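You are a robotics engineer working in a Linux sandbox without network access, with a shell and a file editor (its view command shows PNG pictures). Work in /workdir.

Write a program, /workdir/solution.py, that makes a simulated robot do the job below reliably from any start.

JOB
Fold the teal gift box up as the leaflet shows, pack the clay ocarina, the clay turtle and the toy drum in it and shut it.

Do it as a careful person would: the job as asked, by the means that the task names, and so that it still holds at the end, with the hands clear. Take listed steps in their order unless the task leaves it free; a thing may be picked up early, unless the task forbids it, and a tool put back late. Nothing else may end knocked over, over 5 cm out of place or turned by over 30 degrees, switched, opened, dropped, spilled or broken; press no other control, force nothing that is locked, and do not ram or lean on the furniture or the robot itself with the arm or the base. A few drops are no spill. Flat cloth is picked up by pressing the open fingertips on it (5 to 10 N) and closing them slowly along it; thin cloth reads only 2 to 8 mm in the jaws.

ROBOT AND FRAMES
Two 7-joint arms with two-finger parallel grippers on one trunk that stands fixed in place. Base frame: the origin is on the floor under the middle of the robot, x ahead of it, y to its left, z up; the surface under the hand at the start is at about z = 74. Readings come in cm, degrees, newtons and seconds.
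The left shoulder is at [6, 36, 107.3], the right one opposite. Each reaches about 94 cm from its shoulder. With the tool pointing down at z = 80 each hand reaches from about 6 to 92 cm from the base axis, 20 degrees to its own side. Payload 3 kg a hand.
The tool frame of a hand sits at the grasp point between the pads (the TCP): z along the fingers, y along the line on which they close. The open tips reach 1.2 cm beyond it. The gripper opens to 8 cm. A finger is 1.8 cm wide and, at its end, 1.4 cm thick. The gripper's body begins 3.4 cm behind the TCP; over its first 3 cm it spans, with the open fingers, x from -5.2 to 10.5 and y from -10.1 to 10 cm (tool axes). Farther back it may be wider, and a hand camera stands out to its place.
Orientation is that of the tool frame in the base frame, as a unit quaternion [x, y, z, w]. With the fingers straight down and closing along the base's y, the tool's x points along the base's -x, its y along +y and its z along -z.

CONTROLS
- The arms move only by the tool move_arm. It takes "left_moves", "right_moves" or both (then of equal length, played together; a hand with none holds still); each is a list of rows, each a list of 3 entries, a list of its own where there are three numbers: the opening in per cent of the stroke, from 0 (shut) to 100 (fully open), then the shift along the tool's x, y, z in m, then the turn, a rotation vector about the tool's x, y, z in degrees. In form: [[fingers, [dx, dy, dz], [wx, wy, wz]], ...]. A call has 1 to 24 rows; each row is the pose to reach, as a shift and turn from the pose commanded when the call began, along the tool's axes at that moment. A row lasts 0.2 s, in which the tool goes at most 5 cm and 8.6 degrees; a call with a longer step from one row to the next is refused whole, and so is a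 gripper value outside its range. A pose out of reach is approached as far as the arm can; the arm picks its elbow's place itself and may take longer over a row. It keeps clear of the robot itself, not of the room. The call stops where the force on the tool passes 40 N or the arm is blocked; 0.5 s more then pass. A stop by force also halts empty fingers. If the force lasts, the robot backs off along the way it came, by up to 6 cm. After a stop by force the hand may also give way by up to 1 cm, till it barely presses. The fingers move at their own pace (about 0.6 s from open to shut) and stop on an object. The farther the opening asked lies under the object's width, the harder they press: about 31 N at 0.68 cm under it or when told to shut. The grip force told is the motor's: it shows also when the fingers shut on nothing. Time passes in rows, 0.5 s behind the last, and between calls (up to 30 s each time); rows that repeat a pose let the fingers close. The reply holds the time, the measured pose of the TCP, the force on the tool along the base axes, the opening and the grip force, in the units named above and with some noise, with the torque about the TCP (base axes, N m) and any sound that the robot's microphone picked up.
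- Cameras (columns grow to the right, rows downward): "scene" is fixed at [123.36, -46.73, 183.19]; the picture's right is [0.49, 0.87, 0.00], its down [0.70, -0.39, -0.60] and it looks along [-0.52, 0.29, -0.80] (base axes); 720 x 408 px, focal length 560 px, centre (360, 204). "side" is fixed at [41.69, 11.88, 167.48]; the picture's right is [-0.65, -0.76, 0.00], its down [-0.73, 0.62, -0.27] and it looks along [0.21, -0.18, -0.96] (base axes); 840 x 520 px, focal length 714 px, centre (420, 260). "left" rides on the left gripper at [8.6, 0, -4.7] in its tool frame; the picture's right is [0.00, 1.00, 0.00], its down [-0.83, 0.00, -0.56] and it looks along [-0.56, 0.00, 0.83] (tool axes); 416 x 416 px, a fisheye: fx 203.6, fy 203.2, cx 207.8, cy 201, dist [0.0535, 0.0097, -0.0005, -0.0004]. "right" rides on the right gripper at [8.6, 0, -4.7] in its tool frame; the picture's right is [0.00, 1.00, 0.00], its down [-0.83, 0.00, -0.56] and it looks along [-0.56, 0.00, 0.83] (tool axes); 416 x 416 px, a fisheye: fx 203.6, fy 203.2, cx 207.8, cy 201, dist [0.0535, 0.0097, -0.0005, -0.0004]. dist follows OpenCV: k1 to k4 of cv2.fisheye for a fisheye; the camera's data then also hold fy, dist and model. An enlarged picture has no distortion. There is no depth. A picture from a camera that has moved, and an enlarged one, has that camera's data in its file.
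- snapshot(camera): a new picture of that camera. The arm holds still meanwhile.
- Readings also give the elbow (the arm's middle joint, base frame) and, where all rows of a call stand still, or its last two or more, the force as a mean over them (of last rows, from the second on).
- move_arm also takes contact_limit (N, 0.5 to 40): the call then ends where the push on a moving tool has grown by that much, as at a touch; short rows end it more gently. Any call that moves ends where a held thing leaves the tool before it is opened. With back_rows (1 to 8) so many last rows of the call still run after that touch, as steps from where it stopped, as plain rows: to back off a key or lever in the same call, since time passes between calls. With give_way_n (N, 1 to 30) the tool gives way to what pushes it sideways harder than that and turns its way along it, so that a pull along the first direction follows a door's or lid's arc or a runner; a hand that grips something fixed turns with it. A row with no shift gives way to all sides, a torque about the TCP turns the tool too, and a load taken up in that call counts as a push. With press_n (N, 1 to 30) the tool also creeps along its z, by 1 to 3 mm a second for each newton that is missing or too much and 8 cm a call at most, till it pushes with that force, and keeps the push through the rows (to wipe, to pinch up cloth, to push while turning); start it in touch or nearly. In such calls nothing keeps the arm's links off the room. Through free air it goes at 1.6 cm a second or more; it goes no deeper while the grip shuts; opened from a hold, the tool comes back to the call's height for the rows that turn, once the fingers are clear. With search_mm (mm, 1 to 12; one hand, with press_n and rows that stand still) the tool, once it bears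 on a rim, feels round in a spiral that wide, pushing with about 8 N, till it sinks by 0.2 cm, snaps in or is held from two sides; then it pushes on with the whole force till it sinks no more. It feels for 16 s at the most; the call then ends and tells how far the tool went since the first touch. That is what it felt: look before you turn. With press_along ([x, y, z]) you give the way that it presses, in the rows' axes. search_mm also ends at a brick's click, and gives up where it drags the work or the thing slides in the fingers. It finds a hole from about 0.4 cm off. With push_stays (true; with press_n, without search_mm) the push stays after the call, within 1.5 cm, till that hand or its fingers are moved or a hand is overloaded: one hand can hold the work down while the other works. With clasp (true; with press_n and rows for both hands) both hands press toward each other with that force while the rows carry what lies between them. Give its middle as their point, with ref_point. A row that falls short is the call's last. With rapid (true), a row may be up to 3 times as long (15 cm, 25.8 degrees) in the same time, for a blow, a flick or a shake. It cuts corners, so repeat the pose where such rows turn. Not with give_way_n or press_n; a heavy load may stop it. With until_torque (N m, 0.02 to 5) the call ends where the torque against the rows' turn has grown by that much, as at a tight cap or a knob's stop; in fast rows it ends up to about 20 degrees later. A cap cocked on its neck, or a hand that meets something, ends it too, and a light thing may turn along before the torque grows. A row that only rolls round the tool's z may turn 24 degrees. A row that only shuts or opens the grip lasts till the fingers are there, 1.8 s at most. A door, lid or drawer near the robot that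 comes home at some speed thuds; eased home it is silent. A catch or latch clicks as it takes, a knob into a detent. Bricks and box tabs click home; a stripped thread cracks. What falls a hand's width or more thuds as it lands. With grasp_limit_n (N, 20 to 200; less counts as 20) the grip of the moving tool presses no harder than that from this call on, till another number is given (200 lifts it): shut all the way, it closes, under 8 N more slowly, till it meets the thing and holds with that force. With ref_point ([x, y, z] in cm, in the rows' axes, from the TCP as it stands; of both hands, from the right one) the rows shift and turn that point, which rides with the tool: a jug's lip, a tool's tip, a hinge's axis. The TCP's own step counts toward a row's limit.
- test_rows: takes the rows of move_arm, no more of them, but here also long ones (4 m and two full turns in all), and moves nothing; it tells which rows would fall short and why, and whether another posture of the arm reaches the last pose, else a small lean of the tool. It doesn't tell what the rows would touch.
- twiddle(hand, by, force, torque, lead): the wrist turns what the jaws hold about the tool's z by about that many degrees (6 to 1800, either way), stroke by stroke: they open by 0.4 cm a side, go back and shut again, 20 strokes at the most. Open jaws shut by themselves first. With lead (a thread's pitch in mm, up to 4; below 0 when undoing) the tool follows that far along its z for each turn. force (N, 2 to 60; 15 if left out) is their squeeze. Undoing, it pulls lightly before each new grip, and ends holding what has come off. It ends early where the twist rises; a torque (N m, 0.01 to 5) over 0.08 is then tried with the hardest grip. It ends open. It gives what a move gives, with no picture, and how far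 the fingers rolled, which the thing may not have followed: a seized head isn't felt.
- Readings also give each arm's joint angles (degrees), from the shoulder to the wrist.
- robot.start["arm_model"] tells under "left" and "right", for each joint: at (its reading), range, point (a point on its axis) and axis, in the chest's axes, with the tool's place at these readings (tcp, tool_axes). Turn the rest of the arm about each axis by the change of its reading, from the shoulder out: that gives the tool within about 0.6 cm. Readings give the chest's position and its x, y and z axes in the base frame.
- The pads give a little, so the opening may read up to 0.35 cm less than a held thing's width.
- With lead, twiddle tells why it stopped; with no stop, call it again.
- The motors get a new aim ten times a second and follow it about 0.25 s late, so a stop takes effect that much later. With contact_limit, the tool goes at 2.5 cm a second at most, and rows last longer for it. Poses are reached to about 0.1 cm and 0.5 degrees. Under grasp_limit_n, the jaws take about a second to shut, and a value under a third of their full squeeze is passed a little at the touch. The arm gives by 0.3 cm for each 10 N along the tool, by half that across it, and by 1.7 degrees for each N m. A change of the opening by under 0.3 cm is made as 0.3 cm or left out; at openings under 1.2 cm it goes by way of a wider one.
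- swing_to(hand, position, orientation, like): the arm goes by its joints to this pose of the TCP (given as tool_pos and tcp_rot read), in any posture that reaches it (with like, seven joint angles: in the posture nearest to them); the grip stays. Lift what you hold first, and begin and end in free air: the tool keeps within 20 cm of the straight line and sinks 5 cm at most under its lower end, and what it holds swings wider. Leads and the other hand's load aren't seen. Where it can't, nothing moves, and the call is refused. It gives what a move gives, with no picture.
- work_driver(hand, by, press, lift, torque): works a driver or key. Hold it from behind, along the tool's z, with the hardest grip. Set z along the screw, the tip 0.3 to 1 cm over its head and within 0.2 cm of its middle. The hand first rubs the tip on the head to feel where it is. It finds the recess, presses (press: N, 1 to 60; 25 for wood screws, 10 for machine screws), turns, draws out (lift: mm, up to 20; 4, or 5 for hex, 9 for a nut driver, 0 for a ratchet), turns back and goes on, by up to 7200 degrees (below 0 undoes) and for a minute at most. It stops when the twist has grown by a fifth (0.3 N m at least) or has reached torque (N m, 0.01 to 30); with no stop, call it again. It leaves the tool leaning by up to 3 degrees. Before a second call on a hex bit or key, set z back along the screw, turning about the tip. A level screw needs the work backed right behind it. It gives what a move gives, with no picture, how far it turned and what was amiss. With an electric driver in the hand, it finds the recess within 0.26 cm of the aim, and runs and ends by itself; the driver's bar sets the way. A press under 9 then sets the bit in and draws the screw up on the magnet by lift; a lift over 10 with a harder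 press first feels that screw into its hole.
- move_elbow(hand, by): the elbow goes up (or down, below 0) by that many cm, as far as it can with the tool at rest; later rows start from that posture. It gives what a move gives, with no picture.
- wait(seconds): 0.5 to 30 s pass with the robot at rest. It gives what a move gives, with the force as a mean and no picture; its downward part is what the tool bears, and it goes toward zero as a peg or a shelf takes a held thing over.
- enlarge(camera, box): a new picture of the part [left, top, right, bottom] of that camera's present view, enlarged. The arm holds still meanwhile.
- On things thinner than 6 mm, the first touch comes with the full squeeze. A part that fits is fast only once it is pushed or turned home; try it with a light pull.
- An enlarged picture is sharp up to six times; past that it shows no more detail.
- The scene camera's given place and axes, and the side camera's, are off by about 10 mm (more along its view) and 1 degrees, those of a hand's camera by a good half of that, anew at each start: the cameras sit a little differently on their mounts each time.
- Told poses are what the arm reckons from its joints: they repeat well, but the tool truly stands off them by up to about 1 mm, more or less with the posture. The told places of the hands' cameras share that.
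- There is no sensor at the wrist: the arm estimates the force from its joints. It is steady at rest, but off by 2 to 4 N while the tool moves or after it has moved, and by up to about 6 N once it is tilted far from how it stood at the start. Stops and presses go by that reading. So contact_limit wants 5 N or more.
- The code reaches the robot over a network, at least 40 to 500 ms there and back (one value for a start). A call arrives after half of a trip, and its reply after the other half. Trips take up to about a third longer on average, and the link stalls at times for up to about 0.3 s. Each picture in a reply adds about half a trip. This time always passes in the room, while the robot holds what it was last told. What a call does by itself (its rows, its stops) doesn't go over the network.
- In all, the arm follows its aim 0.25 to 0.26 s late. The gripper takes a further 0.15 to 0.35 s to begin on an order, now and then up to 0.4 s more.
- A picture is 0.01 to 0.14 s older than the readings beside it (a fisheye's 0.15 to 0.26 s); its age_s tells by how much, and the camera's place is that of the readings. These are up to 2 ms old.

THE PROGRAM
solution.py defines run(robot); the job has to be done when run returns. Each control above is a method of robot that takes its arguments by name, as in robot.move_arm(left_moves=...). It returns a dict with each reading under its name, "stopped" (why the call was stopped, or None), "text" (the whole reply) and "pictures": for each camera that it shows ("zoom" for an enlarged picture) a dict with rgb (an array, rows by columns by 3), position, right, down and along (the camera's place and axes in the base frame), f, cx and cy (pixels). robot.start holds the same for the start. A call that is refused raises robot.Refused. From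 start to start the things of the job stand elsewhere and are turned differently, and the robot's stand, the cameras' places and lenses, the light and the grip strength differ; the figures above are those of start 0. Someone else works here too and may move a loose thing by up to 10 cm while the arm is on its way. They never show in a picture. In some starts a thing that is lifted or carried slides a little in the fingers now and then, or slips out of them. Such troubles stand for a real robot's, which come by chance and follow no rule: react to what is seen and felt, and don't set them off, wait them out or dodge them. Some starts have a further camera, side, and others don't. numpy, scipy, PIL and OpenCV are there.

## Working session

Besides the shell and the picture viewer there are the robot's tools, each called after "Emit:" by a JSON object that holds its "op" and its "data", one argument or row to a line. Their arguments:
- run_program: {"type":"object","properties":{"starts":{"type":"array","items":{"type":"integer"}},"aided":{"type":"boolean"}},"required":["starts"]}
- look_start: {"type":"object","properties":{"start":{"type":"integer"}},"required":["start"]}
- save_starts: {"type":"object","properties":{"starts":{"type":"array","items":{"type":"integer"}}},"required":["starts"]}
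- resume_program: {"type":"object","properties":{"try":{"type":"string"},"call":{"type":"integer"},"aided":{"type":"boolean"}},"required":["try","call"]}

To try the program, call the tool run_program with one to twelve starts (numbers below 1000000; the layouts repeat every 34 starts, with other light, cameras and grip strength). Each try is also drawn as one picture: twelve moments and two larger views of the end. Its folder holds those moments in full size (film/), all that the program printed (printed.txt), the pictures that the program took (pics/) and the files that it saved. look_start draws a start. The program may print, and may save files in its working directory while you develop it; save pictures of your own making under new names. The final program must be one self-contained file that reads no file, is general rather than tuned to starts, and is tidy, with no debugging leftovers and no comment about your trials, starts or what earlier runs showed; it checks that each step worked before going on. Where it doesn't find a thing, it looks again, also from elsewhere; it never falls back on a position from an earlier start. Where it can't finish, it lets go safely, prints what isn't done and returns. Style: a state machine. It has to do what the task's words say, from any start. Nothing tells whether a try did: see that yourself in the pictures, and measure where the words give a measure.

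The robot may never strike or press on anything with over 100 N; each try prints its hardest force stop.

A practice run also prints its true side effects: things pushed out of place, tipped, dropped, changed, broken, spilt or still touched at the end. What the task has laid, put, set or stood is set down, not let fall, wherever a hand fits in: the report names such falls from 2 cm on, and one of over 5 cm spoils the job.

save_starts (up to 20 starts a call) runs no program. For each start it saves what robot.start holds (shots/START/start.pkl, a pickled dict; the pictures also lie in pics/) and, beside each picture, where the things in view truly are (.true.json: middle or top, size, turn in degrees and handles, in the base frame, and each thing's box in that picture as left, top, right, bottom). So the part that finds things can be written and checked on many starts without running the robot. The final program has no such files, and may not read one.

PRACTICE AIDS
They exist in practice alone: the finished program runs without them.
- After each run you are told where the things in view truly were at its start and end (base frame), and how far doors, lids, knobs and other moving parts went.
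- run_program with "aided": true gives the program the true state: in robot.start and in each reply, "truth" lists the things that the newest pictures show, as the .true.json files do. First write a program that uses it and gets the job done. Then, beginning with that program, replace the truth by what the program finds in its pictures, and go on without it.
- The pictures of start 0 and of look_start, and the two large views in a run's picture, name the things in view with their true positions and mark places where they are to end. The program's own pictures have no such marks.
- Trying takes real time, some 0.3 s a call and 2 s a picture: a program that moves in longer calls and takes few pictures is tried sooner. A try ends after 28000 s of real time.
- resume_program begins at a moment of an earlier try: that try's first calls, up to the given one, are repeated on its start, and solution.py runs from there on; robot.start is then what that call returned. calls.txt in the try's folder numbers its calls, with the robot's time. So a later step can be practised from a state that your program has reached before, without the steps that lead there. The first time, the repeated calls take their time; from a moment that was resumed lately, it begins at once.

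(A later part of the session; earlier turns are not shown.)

Emit:
{"op": "run_program", "data": {
  "starts": [34,41,45,58],
  "aided": true
}}

```text
start 34: the program ran to its end; ended at 532 s after 255 calls; force stops 0; side effects: none; picture: runs/060_start34/film.png
truly, at the start (base frame, cm): teal gift box middle [58.2, -15.0, 74.1], turned -91.0 degrees; clay ocarina middle [72.7, 8.8, 75.1], turned -10.0 degrees; teal gift box inside top [58.4, -15.0, 74.3], turned -91.0 degrees; clay turtle middle [60.0, 6.8, 75.1], turned 84.0 degrees; toy drum middle [53.0, 8.3, 75.1], turned 108.0 degrees; leaflet middle [56.7, 23.9, 87.3], turned 1.0 degrees; teal gift box right side middle [58.0, -25.2, 74.1], turned to -0.0 degrees (shut 90.0, open 0.0); teal gift box right front ear middle [48.3, -25.0, 74.1], turned to -0.0 degrees (shut 90.0, open 0.0); teal gift box front wall middle [48.5, -14.8, 74.1], turned to -0.0 degrees (shut 90.0, open 0.0); teal gift box right back ear middle [67.7, -25.4, 74.1], turned to 0.0 degrees (shut 90.0, open 0.0); teal gift box wall top middle [45.6, -14.7, 74.1], turned to -0.0 degrees (shut 90.0, open 0.0); teal gift box inner wall middle [42.8, -14.7, 74.1], turned to 0.0 degrees (shut 90.0, open 0.0); teal gift box back wall middle [68.0, -15.3, 74.1], turned to -0.0 degrees (shut 90.0, open 0.0); teal gift box left side middle [58.5, -4.8, 74.1], turned to -0.0 degrees (shut 90.0, open 0.0); teal gift box left front ear middle [48.7, -4.6, 74.1], turned to -0.0 degrees (shut 90.0, open 0.0); teal gift box right lid wing middle [77.3, -24.6, 74.1], turned to 0.0 degrees (shut 90.0, open 0.0)
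truly, at the end (base frame, cm): teal gift box middle [39.1, -6.5, 74.2], turned -93.0 degrees; clay ocarina middle [72.7, 8.8, 75.1], turned -10.0 degrees; teal gift box inside top [39.3, -6.5, 74.3], turned -93.0 degrees; clay turtle middle [59.8, 7.7, 75.1], turned 77.0 degrees; toy drum middle [53.0, 8.3, 75.1], turned 108.0 degrees; teal gift box lid flap middle [63.3, -7.7, 83.5], turned to 31.4 degrees (shut 90.0, open 0.0); teal gift box right lid wing middle [56.7, -16.5, 78.1], turned to 0.1 degrees (shut 90.0, open 0.0); teal gift box lid middle [56.9, -7.3, 77.9], turned to 34.5 degrees (shut 90.0, open 0.0); teal gift box left side middle [39.5, 1.2, 76.7], turned to 89.1 degrees (shut 90.0, open 0.0); teal gift box left front ear middle [32.5, -1.4, 76.7], turned to 89.6 degrees (shut 90.0, open 0.0); teal gift box wall top middle [32.3, -6.1, 79.3], turned to 86.4 degrees (shut 90.0, open 0.0); teal gift box left lid wing middle [57.6, 1.8, 78.1], turned to 0.2 degrees (shut 90.0, open 0.0); teal gift box right back ear middle [45.9, -11.6, 76.8], turned to 85.5 degrees (shut 90.0, open 0.0); teal gift box inner wall middle [32.7, -6.1, 76.8], turned to 92.8 degrees (shut 90.0, open 0.0); teal gift box front wall middle [32.0, -6.1, 76.7], turned to 89.4 degrees (shut 90.0, open 0.0); teal gift box back wall middle [48.9, -6.9, 74.2], turned to -0.7 degrees (shut 90.0, open 0.0)
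truly, parts that move: teal gift box right side turns from 90 (shut) to 0 (open) degrees: -0 at the start, -0 to 153.1 on the way, 89.8 at the end; teal gift box right front ear turns from 90 (shut) to 0 (open) degrees: -0 at the start, -49.7 to 162.7 on the way, 89.6 at the end; teal gift box front wall turns from 90 (shut) to 0 (open) degrees: -0 at the start, -0 to 90.6 on the way, 89.4 at the end; teal gift box right back ear turns from 90 (shut) to 0 (open) degrees: 0 at the start, -49.7 to 163.7 on the way, 85.5 at the end; teal gift box wall top turns from 90 (shut) to 0 (open) degrees: -0 at the start, -1.4 to 97.7 on the way, 86.4 at the end; teal gift box inner wall turns from 90 (shut) to 0 (open) degrees: 0 at the start, -1.5 to 109.9 on the way, 92.8 at the end; teal gift box back wall turns from 90 (shut) to 0 (open) degrees: -0 at the start, -7.5 to 18 on the way, -0.7 at the end; teal gift box left side turns from 90 (shut) to 0 (open) degrees: -0 at the start, -0 to 154.5 on the way, 89.1 at the end
Trouble with front wall: the left hand fell short of its pose
Trouble with inner wall: the right hand slipped off the ears
Trouble with back wall: the right hand fell short of its pose
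While letting go: the right hand fell short of its pose
Trouble with back wall: the right hand fell short of its pose
While letting go: the right hand fell short of its pose
Trouble with back wall: the right hand fell short of its pose
While letting go: the right hand fell short of its pose
Trouble with back wall: the right hand fell short of its pose
While letting go: the right hand fell short of its pose

start 41: the program ran to its end; ended at 906 s after 442 calls; force stops 0; side effects: none; picture: runs/060_start41/film.png
truly, at the start (base frame, cm): teal gift box middle [64.8, -2.4, 74.1], turned 94.0 degrees; clay ocarina middle [75.9, 15.2, 75.1], turned -32.0 degrees; teal gift box inside top [64.6, -2.4, 74.3], turned 94.0 degrees; clay turtle middle [62.1, 17.4, 75.1], turned 91.0 degrees; toy drum middle [46.2, 12.8, 75.1], turned 102.0 degrees; leaflet middle [61.4, 37.6, 87.3], turned 0.0 degrees; teal gift box left back ear middle [55.8, -13.2, 74.1], turned to 0.0 degrees (shut 90.0, open 0.0); teal gift box left side middle [65.5, -12.6, 74.1], turned to -0.0 degrees (shut 90.0, open 0.0); teal gift box back wall middle [55.0, -3.0, 74.1], turned to -0.0 degrees (shut 90.0, open 0.0); teal gift box left lid wing middle [46.2, -12.8, 74.1], turned to 0.0 degrees (shut 90.0, open 0.0); teal gift box left front ear middle [75.2, -11.9, 74.1], turned to -0.0 degrees (shut 90.0, open 0.0); teal gift box lid middle [45.9, -3.7, 74.1], turned to 0.0 degrees (shut 90.0, open 0.0); teal gift box front wall middle [74.5, -1.7, 74.1], turned to -0.0 degrees (shut 90.0, open 0.0); teal gift box wall top middle [77.3, -1.5, 74.1], turned to -0.0 degrees (shut 90.0, open 0.0); teal gift box right back ear middle [54.4, 7.1, 74.1], turned to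 0.0 degrees (shut 90.0, open 0.0); teal gift box right side middle [64.0, 7.8, 74.1], turned to -0.0 degrees (shut 90.0, open 0.0)
truly, at the end (base frame, cm): teal gift box middle [59.4, -2.8, 74.1], turned 90.0 degrees; clay ocarina middle [57.9, -6.2, 75.4], turned -87.0 degrees; teal gift box inside top [59.2, -2.8, 74.3], turned 90.0 degrees; clay turtle middle [57.9, 0.7, 75.4], turned 90.0 degrees; toy drum middle [62.5, -3.0, 75.4], turned -159.0 degrees; teal gift box right lid wing middle [58.9, 4.5, 77.1], turned to 88.1 degrees (shut 90.0, open 0.0); teal gift box left lid wing middle [58.9, -10.0, 77.1], turned to 87.9 degrees (shut 90.0, open 0.0); teal gift box right side middle [59.3, 4.9, 76.7], turned to 89.5 degrees (shut 90.0, open 0.0); teal gift box left side middle [59.4, -10.4, 76.7], turned to 89.5 degrees (shut 90.0, open 0.0); teal gift box lid middle [58.7, -2.8, 79.1], turned to 94.0 degrees (shut 90.0, open 0.0); teal gift box right back ear middle [52.5, 2.0, 76.7], turned to 89.5 degrees (shut 90.0, open 0.0); teal gift box left back ear middle [52.5, -7.6, 76.7], turned to 89.6 degrees (shut 90.0, open 0.0); teal gift box wall top middle [66.2, -2.7, 79.3], turned to 85.4 degrees (shut 90.0, open 0.0); teal gift box right front ear middle [66.2, 2.0, 76.7], turned to 89.6 degrees (shut 90.0, open 0.0); teal gift box left front ear middle [66.2, -7.5, 76.7], turned to 89.6 degrees (shut 90.0, open 0.0); teal gift box back wall middle [52.1, -2.8, 76.7], turned to 87.6 degrees (shut 90.0, open 0.0)
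truly, parts that move: teal gift box left back ear turns from 90 (shut) to 0 (open) degrees: 0 at the start, -46.8 to 160.5 on the way, 89.6 at the end; teal gift box left side turns from 90 (shut) to 0 (open) degrees: -0 at the start, -8.5 to 152.3 on the way, 89.5 at the end; teal gift box back wall turns from 90 (shut) to 0 (open) degrees: -0 at the start, -1.1 to 90.5 on the way, 87.6 at the end; teal gift box left lid wing turns from 90 (shut) to 0 (open) degrees: 0 at the start, 0 to 171.1 on the way, 87.9 at the end; teal gift box left front ear turns from 90 (shut) to 0 (open) degrees: -0 at the start, -46.8 to 161.5 on the way, 89.6 at the end; teal gift box lid turns from 90 (shut) to 0 (open) degrees: 0 at the start, -0.2 to 94 on the way, 94 at the end; teal gift box front wall turns from 90 (shut) to 0 (open) degrees: -0 at the start, -0 to 90.4 on the way, 89.5 at the end; teal gift box wall top turns from 90 (shut) to 0 (open) degrees: -0 at the start, -0 to 97.5 on the way, 85.4 at the end
Trouble with inner wall: the left hand slipped off the ears
Trouble with shut: stopped in row 16 (left hand): the held thing left the tool; the commanded pose is now the measured one
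While letting go: stopped in row 3 (left hand): the held thing left the tool; the commanded pose is now the measured one
The box is folded, packed and shut.

start 45: the program ran to its end; ended at 1027 s after 449 calls; force stops 0; side effects: none; picture: runs/060_start45/film.png
truly, at the start (base frame, cm): teal gift box middle [63.3, -2.7, 74.1], turned 84.0 degrees; clay ocarina middle [84.6, 8.5, 75.1], turned 11.0 degrees; teal gift box inside top [63.1, -2.7, 74.3], turned 84.0 degrees; clay turtle middle [70.1, 14.5, 75.1], turned 0.0 degrees; toy drum middle [48.6, 15.7, 75.1], turned -156.0 degrees; leaflet middle [72.9, 32.4, 87.3], turned 7.0 degrees; teal gift box right back ear middle [54.7, 8.4, 74.1], turned to 0.0 degrees (shut 90.0, open 0.0); teal gift box right side middle [64.3, 7.4, 74.1], turned to -0.0 degrees (shut 90.0, open 0.0); teal gift box right lid wing middle [45.1, 8.3, 74.1], turned to 0.0 degrees (shut 90.0, open 0.0); teal gift box left side middle [62.3, -12.9, 74.1], turned to -0.0 degrees (shut 90.0, open 0.0); teal gift box left back ear middle [52.7, -11.9, 74.1], turned to 0.0 degrees (shut 90.0, open 0.0); teal gift box right front ear middle [74.0, 6.5, 74.1], turned to -0.0 degrees (shut 90.0, open 0.0); teal gift box left front ear middle [72.0, -13.8, 74.1], turned to -0.0 degrees (shut 90.0, open 0.0); teal gift box back wall middle [53.6, -1.8, 74.1], turned to -0.0 degrees (shut 90.0, open 0.0); teal gift box left lid wing middle [43.3, -9.9, 74.1], turned to 0.0 degrees (shut 90.0, open 0.0); teal gift box lid middle [44.5, -0.8, 74.1], turned to 0.0 degrees (shut 90.0, open 0.0)
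truly, at the end (base frame, cm): teal gift box middle [62.5, 2.8, 74.1], turned 91.0 degrees; clay ocarina middle [61.3, -1.0, 75.4], turned 89.0 degrees; teal gift box inside top [62.3, 2.8, 74.3], turned 91.0 degrees; clay turtle middle [60.9, 5.3, 75.4], turned -148.0 degrees; toy drum middle [66.3, 2.4, 75.4], turned -57.0 degrees; teal gift box left lid wing middle [62.2, -4.5, 77.1], turned to 88.3 degrees (shut 90.0, open 0.0); teal gift box right lid wing middle [61.9, 10.0, 77.1], turned to 88.1 degrees (shut 90.0, open 0.0); teal gift box left side middle [62.7, -4.8, 76.7], turned to 91.2 degrees (shut 90.0, open 0.0); leaflet middle [72.9, 32.4, 87.3], turned 7.0 degrees; teal gift box right side middle [62.4, 10.4, 76.7], turned to 91.0 degrees (shut 90.0, open 0.0); teal gift box lid middle [61.8, 2.8, 79.0], turned to 94.1 degrees (shut 90.0, open 0.0); teal gift box wall top middle [69.4, 2.9, 79.3], turned to 87.3 degrees (shut 90.0, open 0.0); teal gift box left back ear middle [55.8, -2.1, 76.6], turned to 89.5 degrees (shut 90.0, open 0.0); teal gift box left front ear middle [69.4, -1.8, 76.6], turned to 89.6 degrees (shut 90.0, open 0.0); teal gift box right back ear middle [55.6, 7.4, 76.7], turned to 89.5 degrees (shut 90.0, open 0.0); teal gift box right front ear middle [69.3, 7.6, 76.7], turned to 89.6 degrees (shut 90.0, open 0.0)
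truly, parts that move: teal gift box right back ear turns from 90 (shut) to 0 (open) degrees: 0 at the start, -34.7 to 162 on the way, 89.5 at the end; teal gift box right side turns from 90 (shut) to 0 (open) degrees: -0 at the start, -0 to 149.1 on the way, 91 at the end; teal gift box right lid wing turns from 90 (shut) to 0 (open) degrees: 0 at the start, 0 to 170.2 on the way, 88.1 at the end; teal gift box left side turns from 90 (shut) to 0 (open) degrees: -0 at the start, -0 to 153.2 on the way, 91.2 at the end; teal gift box left back ear turns from 90 (shut) to 0 (open) degrees: 0 at the start, -50.2 to 166.8 on the way, 89.5 at the end; teal gift box right front ear turns from 90 (shut) to 0 (open) degrees: -0 at the start, -34.8 to 162.2 on the way, 89.6 at the end; teal gift box left front ear turns from 90 (shut) to 0 (open) degrees: -0 at the start, -50.3 to 163.1 on the way, 89.6 at the end; teal gift box back wall turns from 90 (shut) to 0 (open) degrees: -0 at the start, -1.1 to 90.5 on the way, 86.5 at the end
Trouble with shut: stopped in row 1 (left hand): the held thing left the tool; the commanded pose is now the measured one
The box is folded, packed and shut.

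start 58: the program ran to its end; ended at 987 s after 456 calls; force stops 3, the hardest at 52 N; side effects: none; picture: runs/060_start58/film.png
truly, at the start (base frame, cm): teal gift box middle [55.5, -0.3, 74.1], turned -121.0 degrees; clay ocarina middle [59.2, 21.1, 75.1], turned -24.0 degrees; teal gift box inside top [55.6, -0.4, 74.3], turned -121.0 degrees; clay turtle middle [67.2, 21.3, 75.1], turned -17.0 degrees; toy drum middle [49.6, 23.4, 75.1], turned 70.0 degrees; leaflet middle [53.0, 39.5, 87.3], turned -3.0 degrees; teal gift box right back ear middle [58.5, -14.1, 74.1], turned to 0.0 degrees (shut 90.0, open 0.0); teal gift box right lid wing middle [67.3, -18.1, 74.1], turned to 0.0 degrees (shut 90.0, open 0.0); teal gift box right side middle [50.2, -9.1, 74.1], turned to -0.0 degrees (shut 90.0, open 0.0); teal gift box back wall middle [63.8, -5.3, 74.1], turned to -0.0 degrees (shut 90.0, open 0.0); teal gift box lid middle [71.7, -10.1, 74.1], turned to 0.0 degrees (shut 90.0, open 0.0); teal gift box right front ear middle [41.9, -4.1, 74.1], turned to -0.0 degrees (shut 90.0, open 0.0); teal gift box lid flap middle [79.2, -14.6, 74.1], turned to 0.0 degrees (shut 90.0, open 0.0); teal gift box left back ear middle [69.0, 3.4, 74.1], turned to 0.0 degrees (shut 90.0, open 0.0); teal gift box left lid wing middle [76.7, -2.4, 74.1], turned to 0.0 degrees (shut 90.0, open 0.0); teal gift box front wall middle [47.1, 4.7, 74.1], turned to -0.0 degrees (shut 90.0, open 0.0)
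truly, at the end (base frame, cm): teal gift box middle [36.0, -3.0, 74.1], turned -98.0 degrees; clay ocarina middle [38.0, -6.6, 75.4], turned -80.0 degrees; teal gift box inside top [36.2, -3.1, 74.3], turned -98.0 degrees; clay turtle middle [38.5, 0.3, 75.4], turned 113.0 degrees; toy drum middle [33.5, -3.1, 75.4], turned -169.0 degrees; teal gift box lid flap middle [48.5, -4.8, 92.1], turned to 53.9 degrees (shut 90.0, open 0.0); teal gift box right lid wing middle [45.5, -12.0, 84.8], turned to 80.6 degrees (shut 90.0, open 0.0); teal gift box left lid wing middle [47.7, 2.9, 84.8], turned to 80.4 degrees (shut 90.0, open 0.0); teal gift box left side middle [37.1, 4.6, 76.7], turned to 88.9 degrees (shut 90.0, open 0.0); teal gift box left front ear middle [29.9, 2.6, 76.8], turned to 89.6 degrees (shut 90.0, open 0.0); teal gift box lid middle [48.4, -4.8, 84.1], turned to 35.0 degrees (shut 90.0, open 0.0); teal gift box wall top middle [29.2, -2.1, 79.3], turned to 86.1 degrees (shut 90.0, open 0.0); teal gift box left back ear middle [43.6, 0.8, 76.8], turned to 86.4 degrees (shut 90.0, open 0.0); teal gift box right side middle [35.0, -10.7, 76.7], turned to 88.9 degrees (shut 90.0, open 0.0); teal gift box inner wall middle [29.6, -2.1, 76.8], turned to 93.1 degrees (shut 90.0, open 0.0); teal gift box front wall middle [28.9, -2.0, 76.7], turned to 89.4 degrees (shut 90.0, open 0.0)
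truly, parts that move: teal gift box right back ear turns from 90 (shut) to 0 (open) degrees: 0 at the start, -50.8 to 167.7 on the way, 88.3 at the end; teal gift box right lid wing turns from 90 (shut) to 0 (open) degrees: 0 at the start, 0 to 171.1 on the way, 80.6 at the end; teal gift box right side turns from 90 (shut) to 0 (open) degrees: -0 at the start, -0 to 153.4 on the way, 88.9 at the end; teal gift box back wall turns from 90 (shut) to 0 (open) degrees: -0 at the start, -1.1 to 84.3 on the way, 42.2 at the end; teal gift box lid turns from 90 (shut) to 0 (open) degrees: 0 at the start, -0.1 to 68.2 on the way, 35 at the end; teal gift box right front ear turns from 90 (shut) to 0 (open) degrees: -0 at the start, -50.8 to 163.7 on the way, 89.6 at the end; teal gift box lid flap turns from 90 (shut) to 0 (open) degrees: 0 at the start, -2.8 to 100.5 on the way, 53.9 at the end; teal gift box left back ear turns from 90 (shut) to 0 (open) degrees: 0 at the start, -50.8 to 164.5 on the way, 86.4 at the end
Trouble with front wall: the left hand fell short of its pose
Trouble with shut: stopped in row 14 (right hand): the held thing left the tool; the commanded pose is now the measured one
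While letting go: stopped in row 2 (right hand): the held thing left the tool; the commanded pose is now the measured one
Trouble with shut: stopped in row 5 (right hand): the force on the tool passed its limit at 46 N (the readings are from after the stop); the commanded pose is now the measured one
Trouble with shut: stopped in row 11 (right hand): the force on the tool passed its limit at 41 N (the readings are from after the stop); the commanded pose is now the measured one
Trouble with shut: stopped in row 11 (right hand): the force on the tool passed its limit at 52 N (the readings are from after the stop); the commanded pose is now the measured one
Trouble with shut: the left hand fell short of its pose
While letting go: the left hand fell short of its pose
```

```bash
cd /workdir; for s in 41 45; do echo "=== $s"; grep -E "STATE|LOOK|##|DESK" runs/060_start$s/log.txt | cut -c1-200 | awk '/^STATE/{printf "%s | ", $0; next} {print}' | cut -c1-260; done
```

```text
=== 41
STATE survey call 0 t0 | DESK 23.5 -18.0 [64.79 -2.44 93.93] {'left': array([ 0.23,  0.36,  0.35, -0.55,  0.17,  0.29]), 'right': array([-0.35, -0.31,  0.52, -0.06, -0.08, -0.44])} {'name': 'teal gift box', 'centre': [64.8, -
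STATE place call 10 t11 | LOOK 20 (54.3 -9.7 89.8) mis 0.014 cpu 0.1 err 0.06 0.03 -0.2 
STATE sides call 20 t32 | LOOK 43 (54.5 -9.6 89.9) mis 0.033 cpu 0.2 err 0.09 -0.02 -0.1 ls=1/0 rs=80/81
STATE sides call 43 t83 | LOOK 67 (54.6 -9.7 89.8) mis 0.051 cpu 0.2 err 0.09 0.02 -0.2 ls=80/81 rs=80/81
STATE sides call 67 t131 | STATE ears call 67 t131 | LOOK 86 (54.6 -9.8 89.9) mis 0.027 cpu 0.3 err 0.10 0.07 -0.1 ls=81/81 rs=74/72 lbe=-14/-16 lfe=-14/-16 rbe=83/83 rfe=3/83
STATE ears call 86 t176 | LOOK 101 (54.6 -9.9 90.1) mis 0.038 cpu 0.3 err 0.13 -0.04 0.1 ls=81/81 rs=73/71 lbe=-14/-16 lfe=-14/-16 rbe=82/83 rfe=84/88
STATE ears call 101 t209 | LOOK 120 (54.6 -9.8 90.1) mis 0.022 cpu 0.3 err 0.10 0.06 0.1 ls=74/72 rs=83/81 lbe=84/84 lfe=86/84 rbe=84/83 rfe=84/88
STATE ears call 120 t256 | STATE front wall call 120 t256 | LOOK 141 (54.4 -9.8 89.1) mis 0.027 cpu 0.2 err 0.01 0.03 0.1 ls=73/72 rs=82/81 fw=2/1 wt=30/40 iw=11/1
STATE front wall call 141 t299 | LOOK 156 (54.3 -9.7 88.8) mis 0.029 cpu 0.3 err 0.13 -0.05 -0.2 ls=73/72 rs=82/81 fw=41/39 wt=33/37 iw=2/0
STATE front wall call 156 t336 | STATE inner wall call 156 t336 | ## Trouble with inner wall: the left hand slipped off the ears
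LOOK 166 (54.9 -8.5 89.3) mis 0.026 cpu 0.3 err 0.01 0.05 0.3 ls=83/82 rs=82/82 fw=39/39 wt=42/37 iw=-7/0
STATE inner wall call 166 t357 | LOOK 223 (54.7 -8.7 89.9) mis 0.031 cpu 0.3 err -0.04 0.05 -0.1 ls=94/92 rs=92/92 fw=91/90 wt=84/70 iw=92/108
STATE inner wall call 223 t459 | STATE tabs call 223 t459 | LOOK 237 (54.8 -8.7 90.2) mis 0.029 cpu 0.3 err 0.00 0.02 0.2 ls=93/92 rs=91/91 fw=90/90 wt=81/85 iw=93/94
STATE tabs call 237 t483 | STATE back wall call 237 t483 | LOOK 248 (61.0 -2.4 90.1) mis 0.033 cpu 0.1 err -0.01 0.07 0.1 bw=-0/0 l=0/-0 f=-1/0 lw=-0/0 rw=-0/0
STATE back wall call 248 t506 | LOOK 276 (61.2 -2.8 88.9) mis 0.031 cpu 0.3 err 0.08 0.09 -0.1 bw=0/-0 l=-0/0 f=42/43 lw=0/0 rw=-0/0
STATE back wall call 276 t555 | LOOK 293 (61.2 -2.8 88.5) mis 0.030 cpu 0.2 err 0.07 0.09 -0.5 bw=22/23 l=10/10 f=45/45 lw=1/0 rw=0/0
STATE back wall call 293 t598 | STATE wings call 293 t598 | LOOK 319 (61.0 -2.8 88.7) mis 0.028 cpu 0.3 err 0.07 0.05 -0.3 bw=21/22 l=7/6 f=44/45 lw=91/88 rw=-0/0
STATE wings call 319 t652 | LOOK 345 (61.1 -2.7 88.4) mis 0.034 cpu 0.3 err 0.04 0.08 0.4 bw=21/21 l=7/7 f=44/45 lw=92/88 rw=88/88
STATE wings call 345 t704 | STATE pack call 345 t704 | LOOK 360 (61.2 -2.7 88.4) mis 0.035 cpu 0.2 err 0.04 0.07 -0.6 bw=21/22 l=8/7 f=43/45 lw=93/88 rw=88/88
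STATE pack call 360 t730 | LOOK 375 (61.2 -2.8 88.3) mis 0.035 cpu 0.2 err 0.11 0.10 0.3 bw=20/22 l=9/7 f=43/45 lw=92/88 rw=87/88
STATE pack call 375 t757 | LOOK 391 (61.2 -2.8 88.5) mis 0.046 cpu 0.1 err 0.08 0.11 0.5 bw=22/22 l=7/7 f=44/45 lw=92/88 rw=89/88
STATE pack call 391 t785 | STATE shut call 391 t785 | LOOK 400 (58.9 -3.0 89.9) mis 0.045 cpu 0.1 err 0.08 0.04 -0.1 bw=22/22 l=7/7 f=44/45 lw=93/88 rw=89/88
STATE shut call 400 t803 | ## Trouble with shut: stopped in row 16 (left hand): the held thing left the tool; the commanded pose is now the measured one
## While letting go: stopped in row 3 (left hand): the held thing left the tool; the commanded pose is now the measured one
LOOK 420 (58.8 -2.9 90.7) mis 0.057 cpu 2.1 err 0.01 0.01 -0.3 bw=48/62 l=35/34 f=52/54 lw=97/88 rw=90/88
STATE shut call 420 t852 | LOOK 442 (59.5 -2.8 90.2) mis 0.045 cpu 0.3 err 0.01 0.05 0.2 bw=86/88 l=94/94 f=90/86 lw=97/88 rw=90/88
## The box is folded, packed and shut.
=== 45
STATE survey call 0 t0 | DESK 34.0 -23.0 [63.57 -2.53 84.28] {'left': array([ 0.49,  0.12, -0.94, -0.31, -0.16, -0.02]), 'right': array([ 0.85,  0.29, -0.54,  0.39, -0.31,  0.09])} {'name': 'teal gift box', 'centre': [63.3, -
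STATE place call 11 t15 | LOOK 20 (56.0 -11.3 88.3) mis 0.022 cpu 0.1 err -0.18 0.15 0.3 
STATE sides call 20 t37 | LOOK 43 (56.1 -11.3 88.5) mis 0.044 cpu 0.2 err -0.11 0.11 -0.5 ls=0/0 rs=84/83
STATE sides call 43 t94 | LOOK 69 (56.2 -11.4 88.4) mis 0.065 cpu 1.6 err -0.17 0.13 0.4 ls=80/81 rs=83/83
STATE sides call 69 t151 | STATE ears call 69 t151 | LOOK 87 (56.2 -11.3 88.6) mis 0.049 cpu 0.3 err -0.12 0.13 -0.4 ls=81/81 rs=79/74 lbe=-10/-12 lfe=-10/-12 rbe=91/90 rfe=87/87
STATE ears call 87 t201 | LOOK 105 (56.3 -11.1 88.5) mis 0.053 cpu 0.3 err -0.16 0.15 0.5 ls=75/72 rs=85/82 lbe=89/86 lfe=88/86 rbe=95/90 rfe=92/87
STATE ears call 105 t249 | STATE front wall call 105 t249 | LOOK 125 (56.1 -11.1 88.0) mis 0.056 cpu 0.2 err -0.21 0.08 0.0 ls=74/72 rs=84/82 fw=2/1 wt=25/40 iw=16/4
STATE front wall call 125 t296 | LOOK 139 (56.0 -11.0 87.6) mis 0.056 cpu 0.3 err -0.13 0.12 -0.4 ls=75/72 rs=84/82 fw=40/40 wt=35/36 iw=4/2
STATE front wall call 139 t336 | STATE inner wall call 139 t336 | LOOK 196 (56.0 -10.1 87.1) mis 0.040 cpu 0.3 err -0.08 0.03 0.1 ls=94/92 rs=94/91 fw=90/90 wt=84/70 iw=92/108
STATE inner wall call 196 t454 | STATE tabs call 196 t454 | LOOK 210 (56.2 -10.0 87.2) mis 0.041 cpu 0.3 err -0.19 0.06 0.2 ls=94/92 rs=93/91 fw=90/90 wt=60/87 iw=41/92
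STATE tabs call 210 t483 | STATE back wall call 210 t483 | LOOK 219 (61.6 2.6 90.2) mis 0.049 cpu 0.1 err -0.24 0.13 0.2 bw=0/-0 l=-0/0 f=4/-0 lw=1/1 rw=-0/0
STATE back wall call 219 t506 | LOOK 246 (61.9 2.6 89.7) mis 0.044 cpu 0.3 err -0.26 0.19 -0.3 bw=-0/-0 l=0/0 f=7/3 lw=1/1 rw=0/0
STATE back wall call 246 t563 | LOOK 275 (62.1 2.4 89.4) mis 0.047 cpu 0.3 err -0.28 0.20 0.4 bw=-0/-0 l=0/0 f=43/46 lw=1/1 rw=-0/0
STATE back wall call 275 t620 | LOOK 291 (62.2 2.4 89.0) mis 0.046 cpu 0.4 err -0.26 0.12 -0.0 bw=30/31 l=-0/-0 f=50/48 lw=2/1 rw=1/0
STATE back wall call 291 t667 | STATE wings call 291 t667 | LOOK 318 (62.4 2.4 89.7) mis 0.046 cpu 0.3 err -0.21 0.22 -0.3 bw=27/27 l=-0/-0 f=49/48 lw=91/88 rw=-1/0
STATE wings call 318 t729 | LOOK 348 (62.4 2.4 89.9) mis 0.054 cpu 0.3 err -0.22 0.25 -0.1 bw=28/27 l=-2/-0 f=49/48 lw=93/88 rw=92/89
STATE wings call 348 t795 | STATE pack call 348 t795 | LOOK 363 (62.3 2.9 89.7) mis 0.054 cpu 0.2 err -0.31 0.24 0.7 bw=27/27 l=-1/-0 f=48/48 lw=93/88 rw=92/89
STATE pack call 363 t825 | STATE pack call 367 t832 | LOOK 383 (62.3 2.9 89.4) mis 0.062 cpu 0.9 err -0.29 0.24 0.4 bw=27/27 l=-1/-0 f=48/48 lw=93/88 rw=91/89
STATE pack call 383 t867 | LOOK 398 (62.3 2.9 89.5) mis 0.080 cpu 0.9 err -0.30 0.21 0.5 bw=28/27 l=-2/-0 f=49/48 lw=94/88 rw=92/89
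STATE pack call 398 t900 | STATE shut call 398 t900 | ## Trouble with shut: stopped in row 1 (left hand): the held thing left the tool; the commanded pose is now the measured one
LOOK 418 (62.2 3.0 91.7) mis 0.151 cpu 2.1 err -0.25 0.19 -0.3 bw=51/60 l=35/37 f=113/55 lw=98/88 rw=103/89
LOOK 421 (62.2 2.9 91.7) mis 0.157 cpu 1.8 err -0.23 0.18 -0.3 bw=49/60 l=37/37 f=51/55 lw=96/88 rw=102/89
LOOK 424 (62.2 2.9 91.4) mis 0.214 cpu 1.9 err -0.16 0.25 -0.6 bw=47/60 l=40/37 f=51/55 lw=130/88 rw=146/89
LOOK 427 (62.2 2.9 91.4) mis 0.149 cpu 2.1 err -0.23 0.18 -0.6 bw=50/60 l=37/37 f=51/55 lw=98/88 rw=101/89
STATE shut call 427 t970 | LOOK 449 (62.4 3.0 -89.0) mis 0.074 cpu 2.0 err -0.18 0.07 180.0 bw=87/86 l=93/94 f=90/86 lw=98/88 rw=101/88
## The box is folded, packed and shut.
```

```bash
cd /workdir && for s in 41 45; do echo "=== $s"; cut -c1-170 runs/060_start$s/log.txt | grep -v -E "views_from|rise/|swing|resync|^FULL|TOYS" | sed -n '/STATE shut/,$p'; done
```

```text
=== 41
STATE shut call 391 t785
  392 t787 stand_aside/send  L(38.41 14.29 35.06|2 -2 -2|8.0) 
  393 t792 slide/send  R(-7.65 -0.03 3.11|-1 0 -0|3.5) 
  394 t795 grip/send  R(-7.65 -0.03 3.11|-1 1 0|0.3) 
  395 t796 slide/send  R(-7.95 2.05 3.14|-0 -0 -0|0.3) box -0.2 2.3 t0 
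  396 t798 slide/send  R(-7.94 2.05 3.13|0 -1 -0|3.0) box -0.2 2.3 t0 
LOOK 400 (58.9 -3.0 89.9) mis 0.045 cpu 0.1 err 0.08 0.04 -0.1 bw=22/22 l=7/7 f=44/45 lw=93/88 rw=89/88
STATE shut call 400 t803
  401 t807 hold_front/send  R(-10.76 -7.02 16.11|2 -1 -1|8.0) 
  402 t809 hold/send  R(-10.71 -6.99 6.29|0 -0 1|8.0) 
  403 t810 touch/send*  R(-10.74 -7.04 5.35|1 -0 1|8.0) 
  404 t812 press/send  R(-10.70 -7.15 5.20|-1 2 14|8.0) box 0.1 0.0 t1 
  405 t814 shut/send  L(2.94 26.99 11.24|2 -0 -2|2.1) box 0.1 0.0 t1 
  406 t820 through/send  L(2.97 10.71 19.34|0 0 -2|3.4) rbe=88 l=22 f=55
  407 t823 through/send  L(2.94 0.79 16.98|2 -0 -0|3.6) rbe=90 l=28
  408 t825 shut/send  R(-18.64 -8.83 8.17|0 -1 -0|8.0) bw=90 lbe=90
  409 t828 through/send  L(2.94 -3.68 13.21|4 -1 1|3.6) l=52 f=58
  410 t833 shut/send  R(-22.02 13.98 12.03|-1 -1 0|8.0) 
  411 t837 shut/send  R(-0.01 9.97 4.03|-1 -1 1|8.0) 
  412 t839 shut/send  R(0.03 8.05 4.01|-1 2 -0|8.0) f=59
  413 t843 through/send*  L(2.94 -4.07 9.19|1 -1 1|3.2) l=67 f=100 stopped in row 16 (left hand): the held thing left the tool; the commanded pose is now the measured one
## Trouble with shut: stopped in row 16 (left hand): the held thing left the tool; the commanded pose is now the measured one
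  414 t844 let_go/send*  L(2.94 -4.11 11.17|-0 -1 1|3.1) R(-0.01 8.09 6.07|-2 -0 -0|8.0) bw=85 f=70 stopped in row 3 (left hand): the held thing left the tool; the comman
## While letting go: stopped in row 3 (left hand): the held thing left the tool; the commanded pose is now the measured one
LOOK 420 (58.8 -2.9 90.7) mis 0.057 cpu 2.1 err 0.01 0.01 -0.3 bw=48/62 l=35/34 f=52/54 lw=97/88 rw=90/88
STATE shut call 420 t852
  421 t858 hold_front/send  R(-10.72 -7.02 16.06|-0 -1 -0|8.0) 
  422 t859 hold/send  R(-10.64 -7.00 6.20|1 -1 -1|8.0) bw=49
  423 t861 touch/send*  R(-10.66 -6.98 5.36|1 -2 1|8.0) 
  424 t862 press/send  R(-10.62 -7.28 5.22|-2 1 15|8.0) box 0.0 0.0 t2 
  425 t864 shut/send  L(2.95 12.00 19.29|1 -1 -0|3.0) box 0.0 0.0 t2 
  426 t868 through/send  L(2.99 0.72 16.82|3 1 -2|3.6) box 0.1 0.0 t1 l=49
  427 t869 shut/send  R(-18.67 -8.69 8.19|-0 -0 0|8.0) 
  428 t872 through/send  L(3.00 -3.72 13.21|1 -0 1|3.6) l=59 f=60
  429 t877 shut/send  R(-22.02 13.94 12.02|-0 -1 -0|8.0) 
  430 t881 shut/send  R(-0.04 9.92 4.07|-1 0 1|8.0) rbe=89 bw=81
  431 t883 shut/send  R(0.00 8.02 3.99|-2 2 -1|8.0) box 0.1 -0.5 t0 bw=84 l=55 f=70
  432 t887 through/send  L(3.03 -4.00 9.01|-1 -3 2|3.1) box 0.1 -0.3 t0 l=72 f=105
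  433 t888 through/send  L(3.01 -4.48 7.21|-2 -3 2|3.1) box 0.1 -0.3 t0 l=80
  434 t890 through/send  L(3.01 -5.48 7.72|1 -1 -1|4.5) box 0.1 -0.5 t0 l=82 f=93
  435 t892 shut/send  R(-20.02 14.01 14.05|-1 -0 -0|8.0) box 0.1 -0.5 t0 
  436 t896 through/send  L(2.99 -5.74 5.45|-1 -0 1|4.4) box 0.1 -0.6 t0 l=94 f=86
  437 t897 shut/send  L(3.00 -5.72 6.89|2 0 -2|4.5) box 0.1 -0.6 t0 
LOOK 442 (59.5 -2.8 90.2) mis 0.045 cpu 0.3 err 0.01 0.05 0.2 bw=86/88 l=94/94 f=90/86 lw=97/88 rw=90/88
## The box is folded, packed and shut.
END t906 rbe=90 rs=90 bw=88 rw=88 rfe=90 l=94 fw=90 wt=85 lbe=90 ls=90 lfe=90 lw=88 iw=94 f=86
=== 45
STATE shut call 398 t900
  399 t905 hold_front/send  R(-10.70 -6.90 15.85|-3 -0 -3|8.0) box -0.3 0.2 t0 
  400 t907 hold/send  R(-10.68 -6.90 6.03|-1 -1 -2|8.0) box -0.3 0.2 t0 
  401 t909 touch/send*  R(-10.71 -6.90 5.38|0 -0 -1|8.0) box -0.3 0.2 t0 
  402 t910 press/send  R(-10.66 -7.14 5.25|-5 0 14|7.9) box -0.2 0.2 t2 
  403 t913 shut/send  L(3.01 26.89 11.17|-0 3 0|2.0) box -0.2 0.1 t2 
  404 t919 through/send  L(3.01 11.46 19.22|-1 2 0|3.3) l=7 f=62
  405 t923 through/send  L(3.07 0.81 16.83|-1 1 0|3.6) box -0.2 0.0 t1 l=29 f=57
  406 t924 shut/send  R(-18.75 -8.79 8.03|-0 -2 -2|8.0) lbe=90 bw=90
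  407 t928 through/send  L(3.13 -3.75 13.18|0 -0 2|3.6) l=51 f=61
  408 t933 shut/send  R(-22.01 14.06 12.01|-2 -0 -0|8.0) box -0.1 0.4 t0 
  409 t936 shut/send  R(0.04 10.05 4.00|-3 0 3|8.0) box -0.1 0.4 t0 
  410 t938 shut/send  R(0.01 8.15 3.95|-1 3 1|8.0) f=67
  411 t942 through/send  L(3.09 -4.06 9.02|-1 -4 4|3.1) bw=88 l=69 f=99
  412 t944 through/send*  L(3.07 -4.24 8.65|-1 -2 2|3.1)  stopped in row 1 (left hand): the held thing left the tool; the commanded pose is now the measured one
## Trouble with shut: stopped in row 1 (left hand): the held thing left the tool; the commanded pose is now the measured one
  413 t945 let_go/send  L(3.08 -4.12 10.63|-2 -2 0|3.1) R(0.03 8.19 5.97|-2 -0 2|8.0) box -0.1 0.3 t0 bw=84 l=68 f=71
LOOK 418 (62.2 3.0 91.7) mis 0.151 cpu 2.1 err -0.25 0.19 -0.3 bw=51/60 l=35/37 f=113/55 lw=98/88 rw=103/89
LOOK 421 (62.2 2.9 91.7) mis 0.157 cpu 1.8 err -0.23 0.18 -0.3 bw=49/60 l=37/37 f=51/55 lw=96/88 rw=102/89
LOOK 424 (62.2 2.9 91.4) mis 0.214 cpu 1.9 err -0.16 0.25 -0.6 bw=47/60 l=40/37 f=51/55 lw=130/88 rw=146/89
LOOK 427 (62.2 2.9 91.4) mis 0.149 cpu 2.1 err -0.23 0.18 -0.6 bw=50/60 l=37/37 f=51/55 lw=98/88 rw=101/89
STATE shut call 427 t970
  428 t976 hold_front/send  R(-10.51 -6.97 15.97|-1 -2 -3|8.0) 
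  429 t978 hold/send  R(-10.54 -6.98 6.09|-0 -2 -2|8.0) bw=49
  430 t980 touch/send*  R(-10.53 -6.91 5.34|-1 -2 -4|8.0) 
  431 t982 press/send  R(-10.45 -7.22 5.19|-4 -0 14|8.0) box -0.2 0.2 t2 
  432 t984 shut/send  L(2.99 11.00 19.36|-1 1 1|3.2) box -0.2 0.2 t2 
  433 t988 through/send  L(3.03 0.71 16.85|-0 2 -1|3.6) box -0.2 0.1 t1 l=50
  434 t989 shut/send  R(-18.62 -8.80 8.02|-1 -1 -4|8.0) 
  435 t992 through/send  L(2.87 -3.74 14.02|-3 2 16|3.7) box -0.2 -0.7 t0 l=58 f=64
  436 t998 shut/send  R(-22.34 13.99 12.06|-3 0 -1|8.0) f=59
  437 t1001 shut/send  R(0.06 10.23 3.98|-3 -1 3|8.0) box -0.1 0.4 t0 bw=81
  438 t1003 shut/send  R(0.21 8.61 3.91|-2 7 -1|8.0) 
  439 t1007 through/send  L(3.00 -4.02 8.97|-1 -2 3|3.1) bw=86 l=71 f=98
  440 t1009 through/send  L(2.99 -4.52 7.18|1 -3 1|3.0) l=80
  441 t1012 through/send  L(2.93 -5.57 7.67|-1 -0 1|4.6) box -0.1 -0.4 t0 l=82 f=93
  442 t1014 shut/send  R(-20.03 14.00 13.95|-1 -2 0|8.0) box -0.2 -0.4 t0 
  443 t1018 through/send  L(2.97 -5.68 5.39|-0 1 2|4.6) box -0.1 -0.3 t0 l=94 f=86
  444 t1019 shut/send  L(3.01 -5.77 6.86|-3 -0 -0|4.6) box -0.1 -0.3 t0 
LOOK 449 (62.4 3.0 -89.0) mis 0.074 cpu 2.0 err -0.18 0.07 180.0 bw=87/86 l=93/94 f=90/86 lw=98/88 rw=101/88
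## The box is folded, packed and shut.
END t1026 lbe=90 ls=91 lw=88 rs=91 rbe=90 lfe=90 rfe=90 bw=86 rw=88 l=94 fw=89 wt=87 iw=92 f=86
```

```bash
cd /workdir && cut -c1-150 runs/060_start41/log.txt | grep -v -E "views_from|rise/|swing|resync|^FULL|TOYS" | sed -n '/STATE inner wall call 156/,/STATE back wall/p' | awk 'NR<38 || NR>62'; echo; cut -c1-150 runs/060_start45/log.txt | grep -v -E "views_from|rise/|swing|resync|^FULL|TOYS" | sed -n '/STATE inner wall call 139/,/STATE back wall/p' | awk 'NR<24 || NR>52'
```

```text
STATE inner wall call 156 t336
  157 t339 tuck_front/send  R(-3.06 -18.02 14.36|-0 -0 0|4.6) 
  158 t343 hold_ears/send  L(-0.02 7.26 6.71|3 1 -4|8.0) 
  159 t344 touch/send*  L(-0.01 7.25 6.18|1 -1 -3|8.0) 
  160 t350 press/send  L(0.04 7.13 4.05|4 0 14|5.2) box 1.2 -0.4 t0 rbe=93 rs=83 lbe=82 ls=92
  161 t351 press/send  L(0.03 7.14 4.02|5 0 16|5.2) box 1.2 -0.4 t0 
## Trouble with inner wall: the left hand slipped off the ears
  162 t352 let_go/send  L(0.05 7.21 5.15|2 2 -2|5.1) R(-3.06 -18.08 16.38|-0 0 1|4.6) box 1.2 -0.4 t0 rbe=88 ls=82
LOOK 166 (54.9 -8.5 89.3) mis 0.026 cpu 0.3 err 0.01 0.05 0.3 ls=83/82 rs=82/82 fw=39/39 wt=42/37 iw=-7/0
STATE inner wall call 166 t357
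  167 t360 tuck_front/send  R(-3.11 -18.07 14.43|0 -0 1|4.6) 
  168 t364 hold_ears/send  L(-0.06 7.23 6.73|2 1 -2|8.0) 
  169 t365 touch/send*  L(-0.11 7.28 5.67|1 -1 -2|8.0) 
  170 t371 press/send  L(-0.08 7.22 4.93|4 -2 13|4.9) rbe=86 rs=92 ls=92 lfe=88
  171 t372 press/send  L(-0.08 7.22 4.91|5 -2 15|4.9) 
  172 t373 tuck_front/send  R(-3.03 -18.05 7.37|1 0 0|4.6) 
  173 t379 tuck_front/send  R(-3.15 -6.66 5.95|1 -4 3|4.6) fw=90 wt=71 iw=13
  174 t382 tuck_front/send  R(-3.15 -6.42 1.34|-1 1 2|4.3) wt=98 iw=54
  175 t385 seat_tabs/send  R(-3.07 -6.82 1.33|2 1 2|2.1) box -0.3 -0.5 t1 rbe=81 wt=87 lbe=76 iw=77
  176 t387 grip/send  R(-3.33 -7.03 1.34|-1 -5 -1|0.9) box -0.4 -0.2 t0 rbe=85 wt=70 lbe=79 iw=110
  177 t389 seat_tabs/send  R(-3.30 -7.04 1.29|-2 -3 0|0.9) box -0.4 -0.2 t0 
  178 t390 touch/send*  R(-3.30 -7.03 1.30|-1 -3 -0|0.9) box -0.4 -0.2 t0 
  179 t392 press/send  R(-3.24 -7.05 0.93|-5 3 21|0.9) box -0.4 -0.2 t0 
  180 t394 press/send  R(-3.25 -7.11 0.94|-5 1 17|2.0) box -0.4 -0.2 t0 
  181 t394 seat_tabs/send  R(-3.11 -6.87 0.95|-4 -5 10|2.0) box -0.4 -0.2 t0 
  182 t396 grip/send  R(-3.10 -6.92 0.96|-4 -6 8|0.9) box -0.4 -0.1 t0 rbe=87 lbe=81
  183 t398 seat_tabs/send  R(-3.09 -6.92 0.96|-4 -6 9|0.9) box -0.4 -0.1 t0 
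  184 t399 touch/send*  R(-3.10 -6.90 0.97|0 -2 1|0.9) box -0.4 -0.1 t0 
  185 t401 press/send  R(-3.09 -6.92 0.94|-4 5 19|0.9) box -0.4 -0.1 t0 
  186 t403 press/send  R(-3.10 -7.00 0.95|-3 6 17|2.0) box -0.4 -0.1 t0 
  187 t404 seat_tabs/send  R(-3.09 -6.96 0.95|-3 -2 7|2.0) box -0.4 -0.1 t0 
  188 t405 grip/send  R(-3.04 -6.86 0.96|-2 -1 8|0.9) box -0.3 0.0 t0 
  189 t407 seat_tabs/send  R(-3.05 -6.85 1.00|-0 -2 -0|0.9) box -0.3 0.0 t0 
  190 t408 touch/send*  R(-3.05 -6.85 0.99|-0 -2 0|0.9) box -0.3 0.0 t0 
  191 t410 press/send  R(-3.04 -6.87 0.95|-7 5 20|0.9) box -0.3 0.0 t0 
  192 t412 press/send  R(-3.03 -6.90 0.96|-4 3 17|2.0) box -0.3 0.0 t0 
  193 t413 seat_tabs/send  R(-3.02 -6.88 0.96|-3 -1 10|2.0) box -0.3 0.0 t0 
  219 t454 tuck_front/send  L(-0.04 7.25 6.84|3 1 -5|5.0) rbe=84
LOOK 223 (54.7 -8.7 89.9) mis 0.031 cpu 0.3 err -0.04 0.05 -0.1 ls=94/92 rs=92/92 fw=91/90 wt=84/70 iw=92/108
STATE inner wall call 223 t459
STATE tabs call 223 t459
  224 t462 reseat_tabs/send  R(-3.04 -6.89 5.94|-1 -0 1|4.2) 
  225 t465 reseat_tabs/send  R(-3.01 -6.91 1.18|1 -0 1|4.2) 
  226 t468 seat_tabs/send  R(-3.02 -6.92 1.17|1 -1 0|1.8) 
  227 t469 grip/send  R(-3.02 -6.92 1.17|1 -1 1|0.9) iw=110
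  228 t471 seat_tabs/send  R(-3.02 -6.92 1.17|1 -1 0|0.9) 
  229 t472 touch/send*  R(-3.02 -6.92 1.16|1 -1 0|0.9) 
  230 t474 press/send  R(-2.95 -7.07 0.84|-2 5 20|0.9) wt=80 iw=100 heard: click, click
  231 t476 press/send  R(-2.97 -7.22 0.81|-2 3 17|2.0) box -0.0 -0.2 t1 wt=84 iw=95
  232 t477 seat_tabs/send  R(-2.98 -6.72 0.78|2 -2 7|2.0) 
  233 t480 reseat_tabs/send  R(-3.13 -6.52 11.09|-1 -1 -1|4.2) 
LOOK 237 (54.8 -8.7 90.2) mis 0.029 cpu 0.3 err 0.00 0.02 0.2 ls=93/92 rs=91/91 fw=90/90 wt=81/85 iw=93/94
STATE tabs call 237 t483
STATE back wall call 237 t483

STATE inner wall call 139 t336
  140 t340 tuck_front/send  R(-2.98 -18.00 14.21|-1 -0 -1|4.6) 
  141 t344 hold_ears/send  L(0.00 6.78 6.65|1 1 -0|8.0) 
  142 t346 touch/send*  L(-0.07 6.78 6.16|-2 2 1|8.0) ls=74
  143 t352 press/send  L(0.10 6.68 4.74|3 2 15|5.0) box 0.6 -0.2 t0 ls=92 rs=91 rbe=94
  144 t353 press/send  L(0.09 6.66 4.72|4 2 17|5.0) box 0.6 -0.2 t0 
  145 t355 tuck_front/send  R(-3.05 -18.07 7.27|-2 0 -2|4.6) box 0.6 -0.2 t0 
  146 t360 tuck_front/send  R(-3.08 -6.65 5.90|-1 -3 3|4.6) box 0.6 -0.2 t0 fw=90 wt=72 iw=14
  147 t365 tuck_front/send  R(-3.08 -6.38 1.27|-1 2 3|4.3) box 0.6 -0.2 t0 wt=98 iw=52
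  148 t368 seat_tabs/send  R(-3.08 -6.94 1.31|1 -3 0|1.9) box 0.6 -0.5 t1 lbe=80 rbe=89 wt=81 iw=85
  149 t370 grip/send  R(-3.27 -7.07 1.22|-3 -6 1|0.9) box 0.5 -0.3 t1 lbe=84 rbe=96 wt=70 iw=110
  150 t372 seat_tabs/send  R(-3.26 -7.03 1.19|-2 -4 -0|0.9) box 0.5 -0.3 t0 
  151 t373 touch/send*  R(-3.25 -7.08 1.13|-1 -3 0|0.9) box 0.5 -0.2 t0 
  152 t375 press/send  R(-3.22 -7.02 0.95|-5 4 20|0.9) box 0.5 -0.2 t0 
  153 t378 press/send  R(-3.22 -7.07 0.95|-5 1 15|2.0) box 0.5 -0.2 t0 
  154 t379 seat_tabs/send  R(-3.13 -6.91 0.97|-5 -4 7|2.0) box 0.5 -0.2 t0 
  155 t380 grip/send  R(-3.09 -6.91 0.97|-4 -4 8|0.9) box 0.5 -0.1 t0 rbe=99
  156 t383 seat_tabs/send  R(-3.09 -6.91 0.97|-4 -1 9|0.9) box 0.5 -0.1 t0 
  157 t384 touch/send*  R(-3.09 -6.91 0.98|0 0 0|0.9) box 0.5 -0.1 t0 
  158 t386 press/send  R(-3.09 -6.91 0.97|-4 8 20|0.9) box 0.5 -0.1 t0 
  159 t389 press/send  R(-3.08 -7.02 0.95|-4 7 16|2.0) box 0.5 -0.1 t0 iw=105
  160 t390 seat_tabs/send  R(-3.07 -6.98 0.96|-3 -1 8|2.0) box 0.5 -0.1 t0 
  161 t391 grip/send  R(-3.05 -6.83 0.95|-3 3 10|0.9) box 0.5 0.0 t0 rbe=101 iw=110
  191 t448 tuck_front/send  R(-2.96 -12.40 11.15|-1 0 -1|4.6) box 0.6 0.2 t0 
  192 t449 tuck_front/send  L(0.07 6.79 6.77|0 1 0|5.0) box 0.8 0.1 t0 lbe=86 rbe=90
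LOOK 196 (56.0 -10.1 87.1) mis 0.040 cpu 0.3 err -0.08 0.03 0.1 ls=94/92 rs=94/91 fw=90/90 wt=84/70 iw=92/108
STATE inner wall call 196 t454
STATE tabs call 196 t454
  197 t459 reseat_tabs/send  R(-3.04 -6.89 5.97|-1 -0 0|4.2) 
  198 t462 reseat_tabs/send  R(-3.01 -6.89 1.21|-1 -1 -1|4.2) 
  199 t465 seat_tabs/send  R(-3.02 -6.88 1.21|-1 -1 -1|1.8) 
  200 t467 grip/send  R(-3.02 -6.88 1.21|-1 -1 -0|0.9) iw=110
  201 t469 seat_tabs/send  R(-3.02 -6.88 1.20|-1 -1 -0|0.9) 
  202 t471 touch/send*  R(-3.01 -6.90 1.17|-1 -0 -0|0.9) 
  203 t473 press/send  R(-2.95 -6.98 0.98|-3 6 19|0.9) wt=81 iw=100 heard: click, click
  204 t475 press/send  R(-3.00 -7.05 0.81|-2 1 15|2.0) box -0.1 -0.2 t1 wt=87 iw=92
  205 t476 seat_tabs/send  R(-2.96 -6.81 0.79|0 -1 8|2.0) 
  206 t479 reseat_tabs/send  R(-2.94 -6.58 11.16|-2 -0 -2|4.2) 
LOOK 210 (56.2 -10.0 87.2) mis 0.041 cpu 0.3 err -0.19 0.06 0.2 ls=94/92 rs=93/91 fw=90/90 wt=60/87 iw=41/92
STATE tabs call 210 t483
STATE back wall call 210 t483
```

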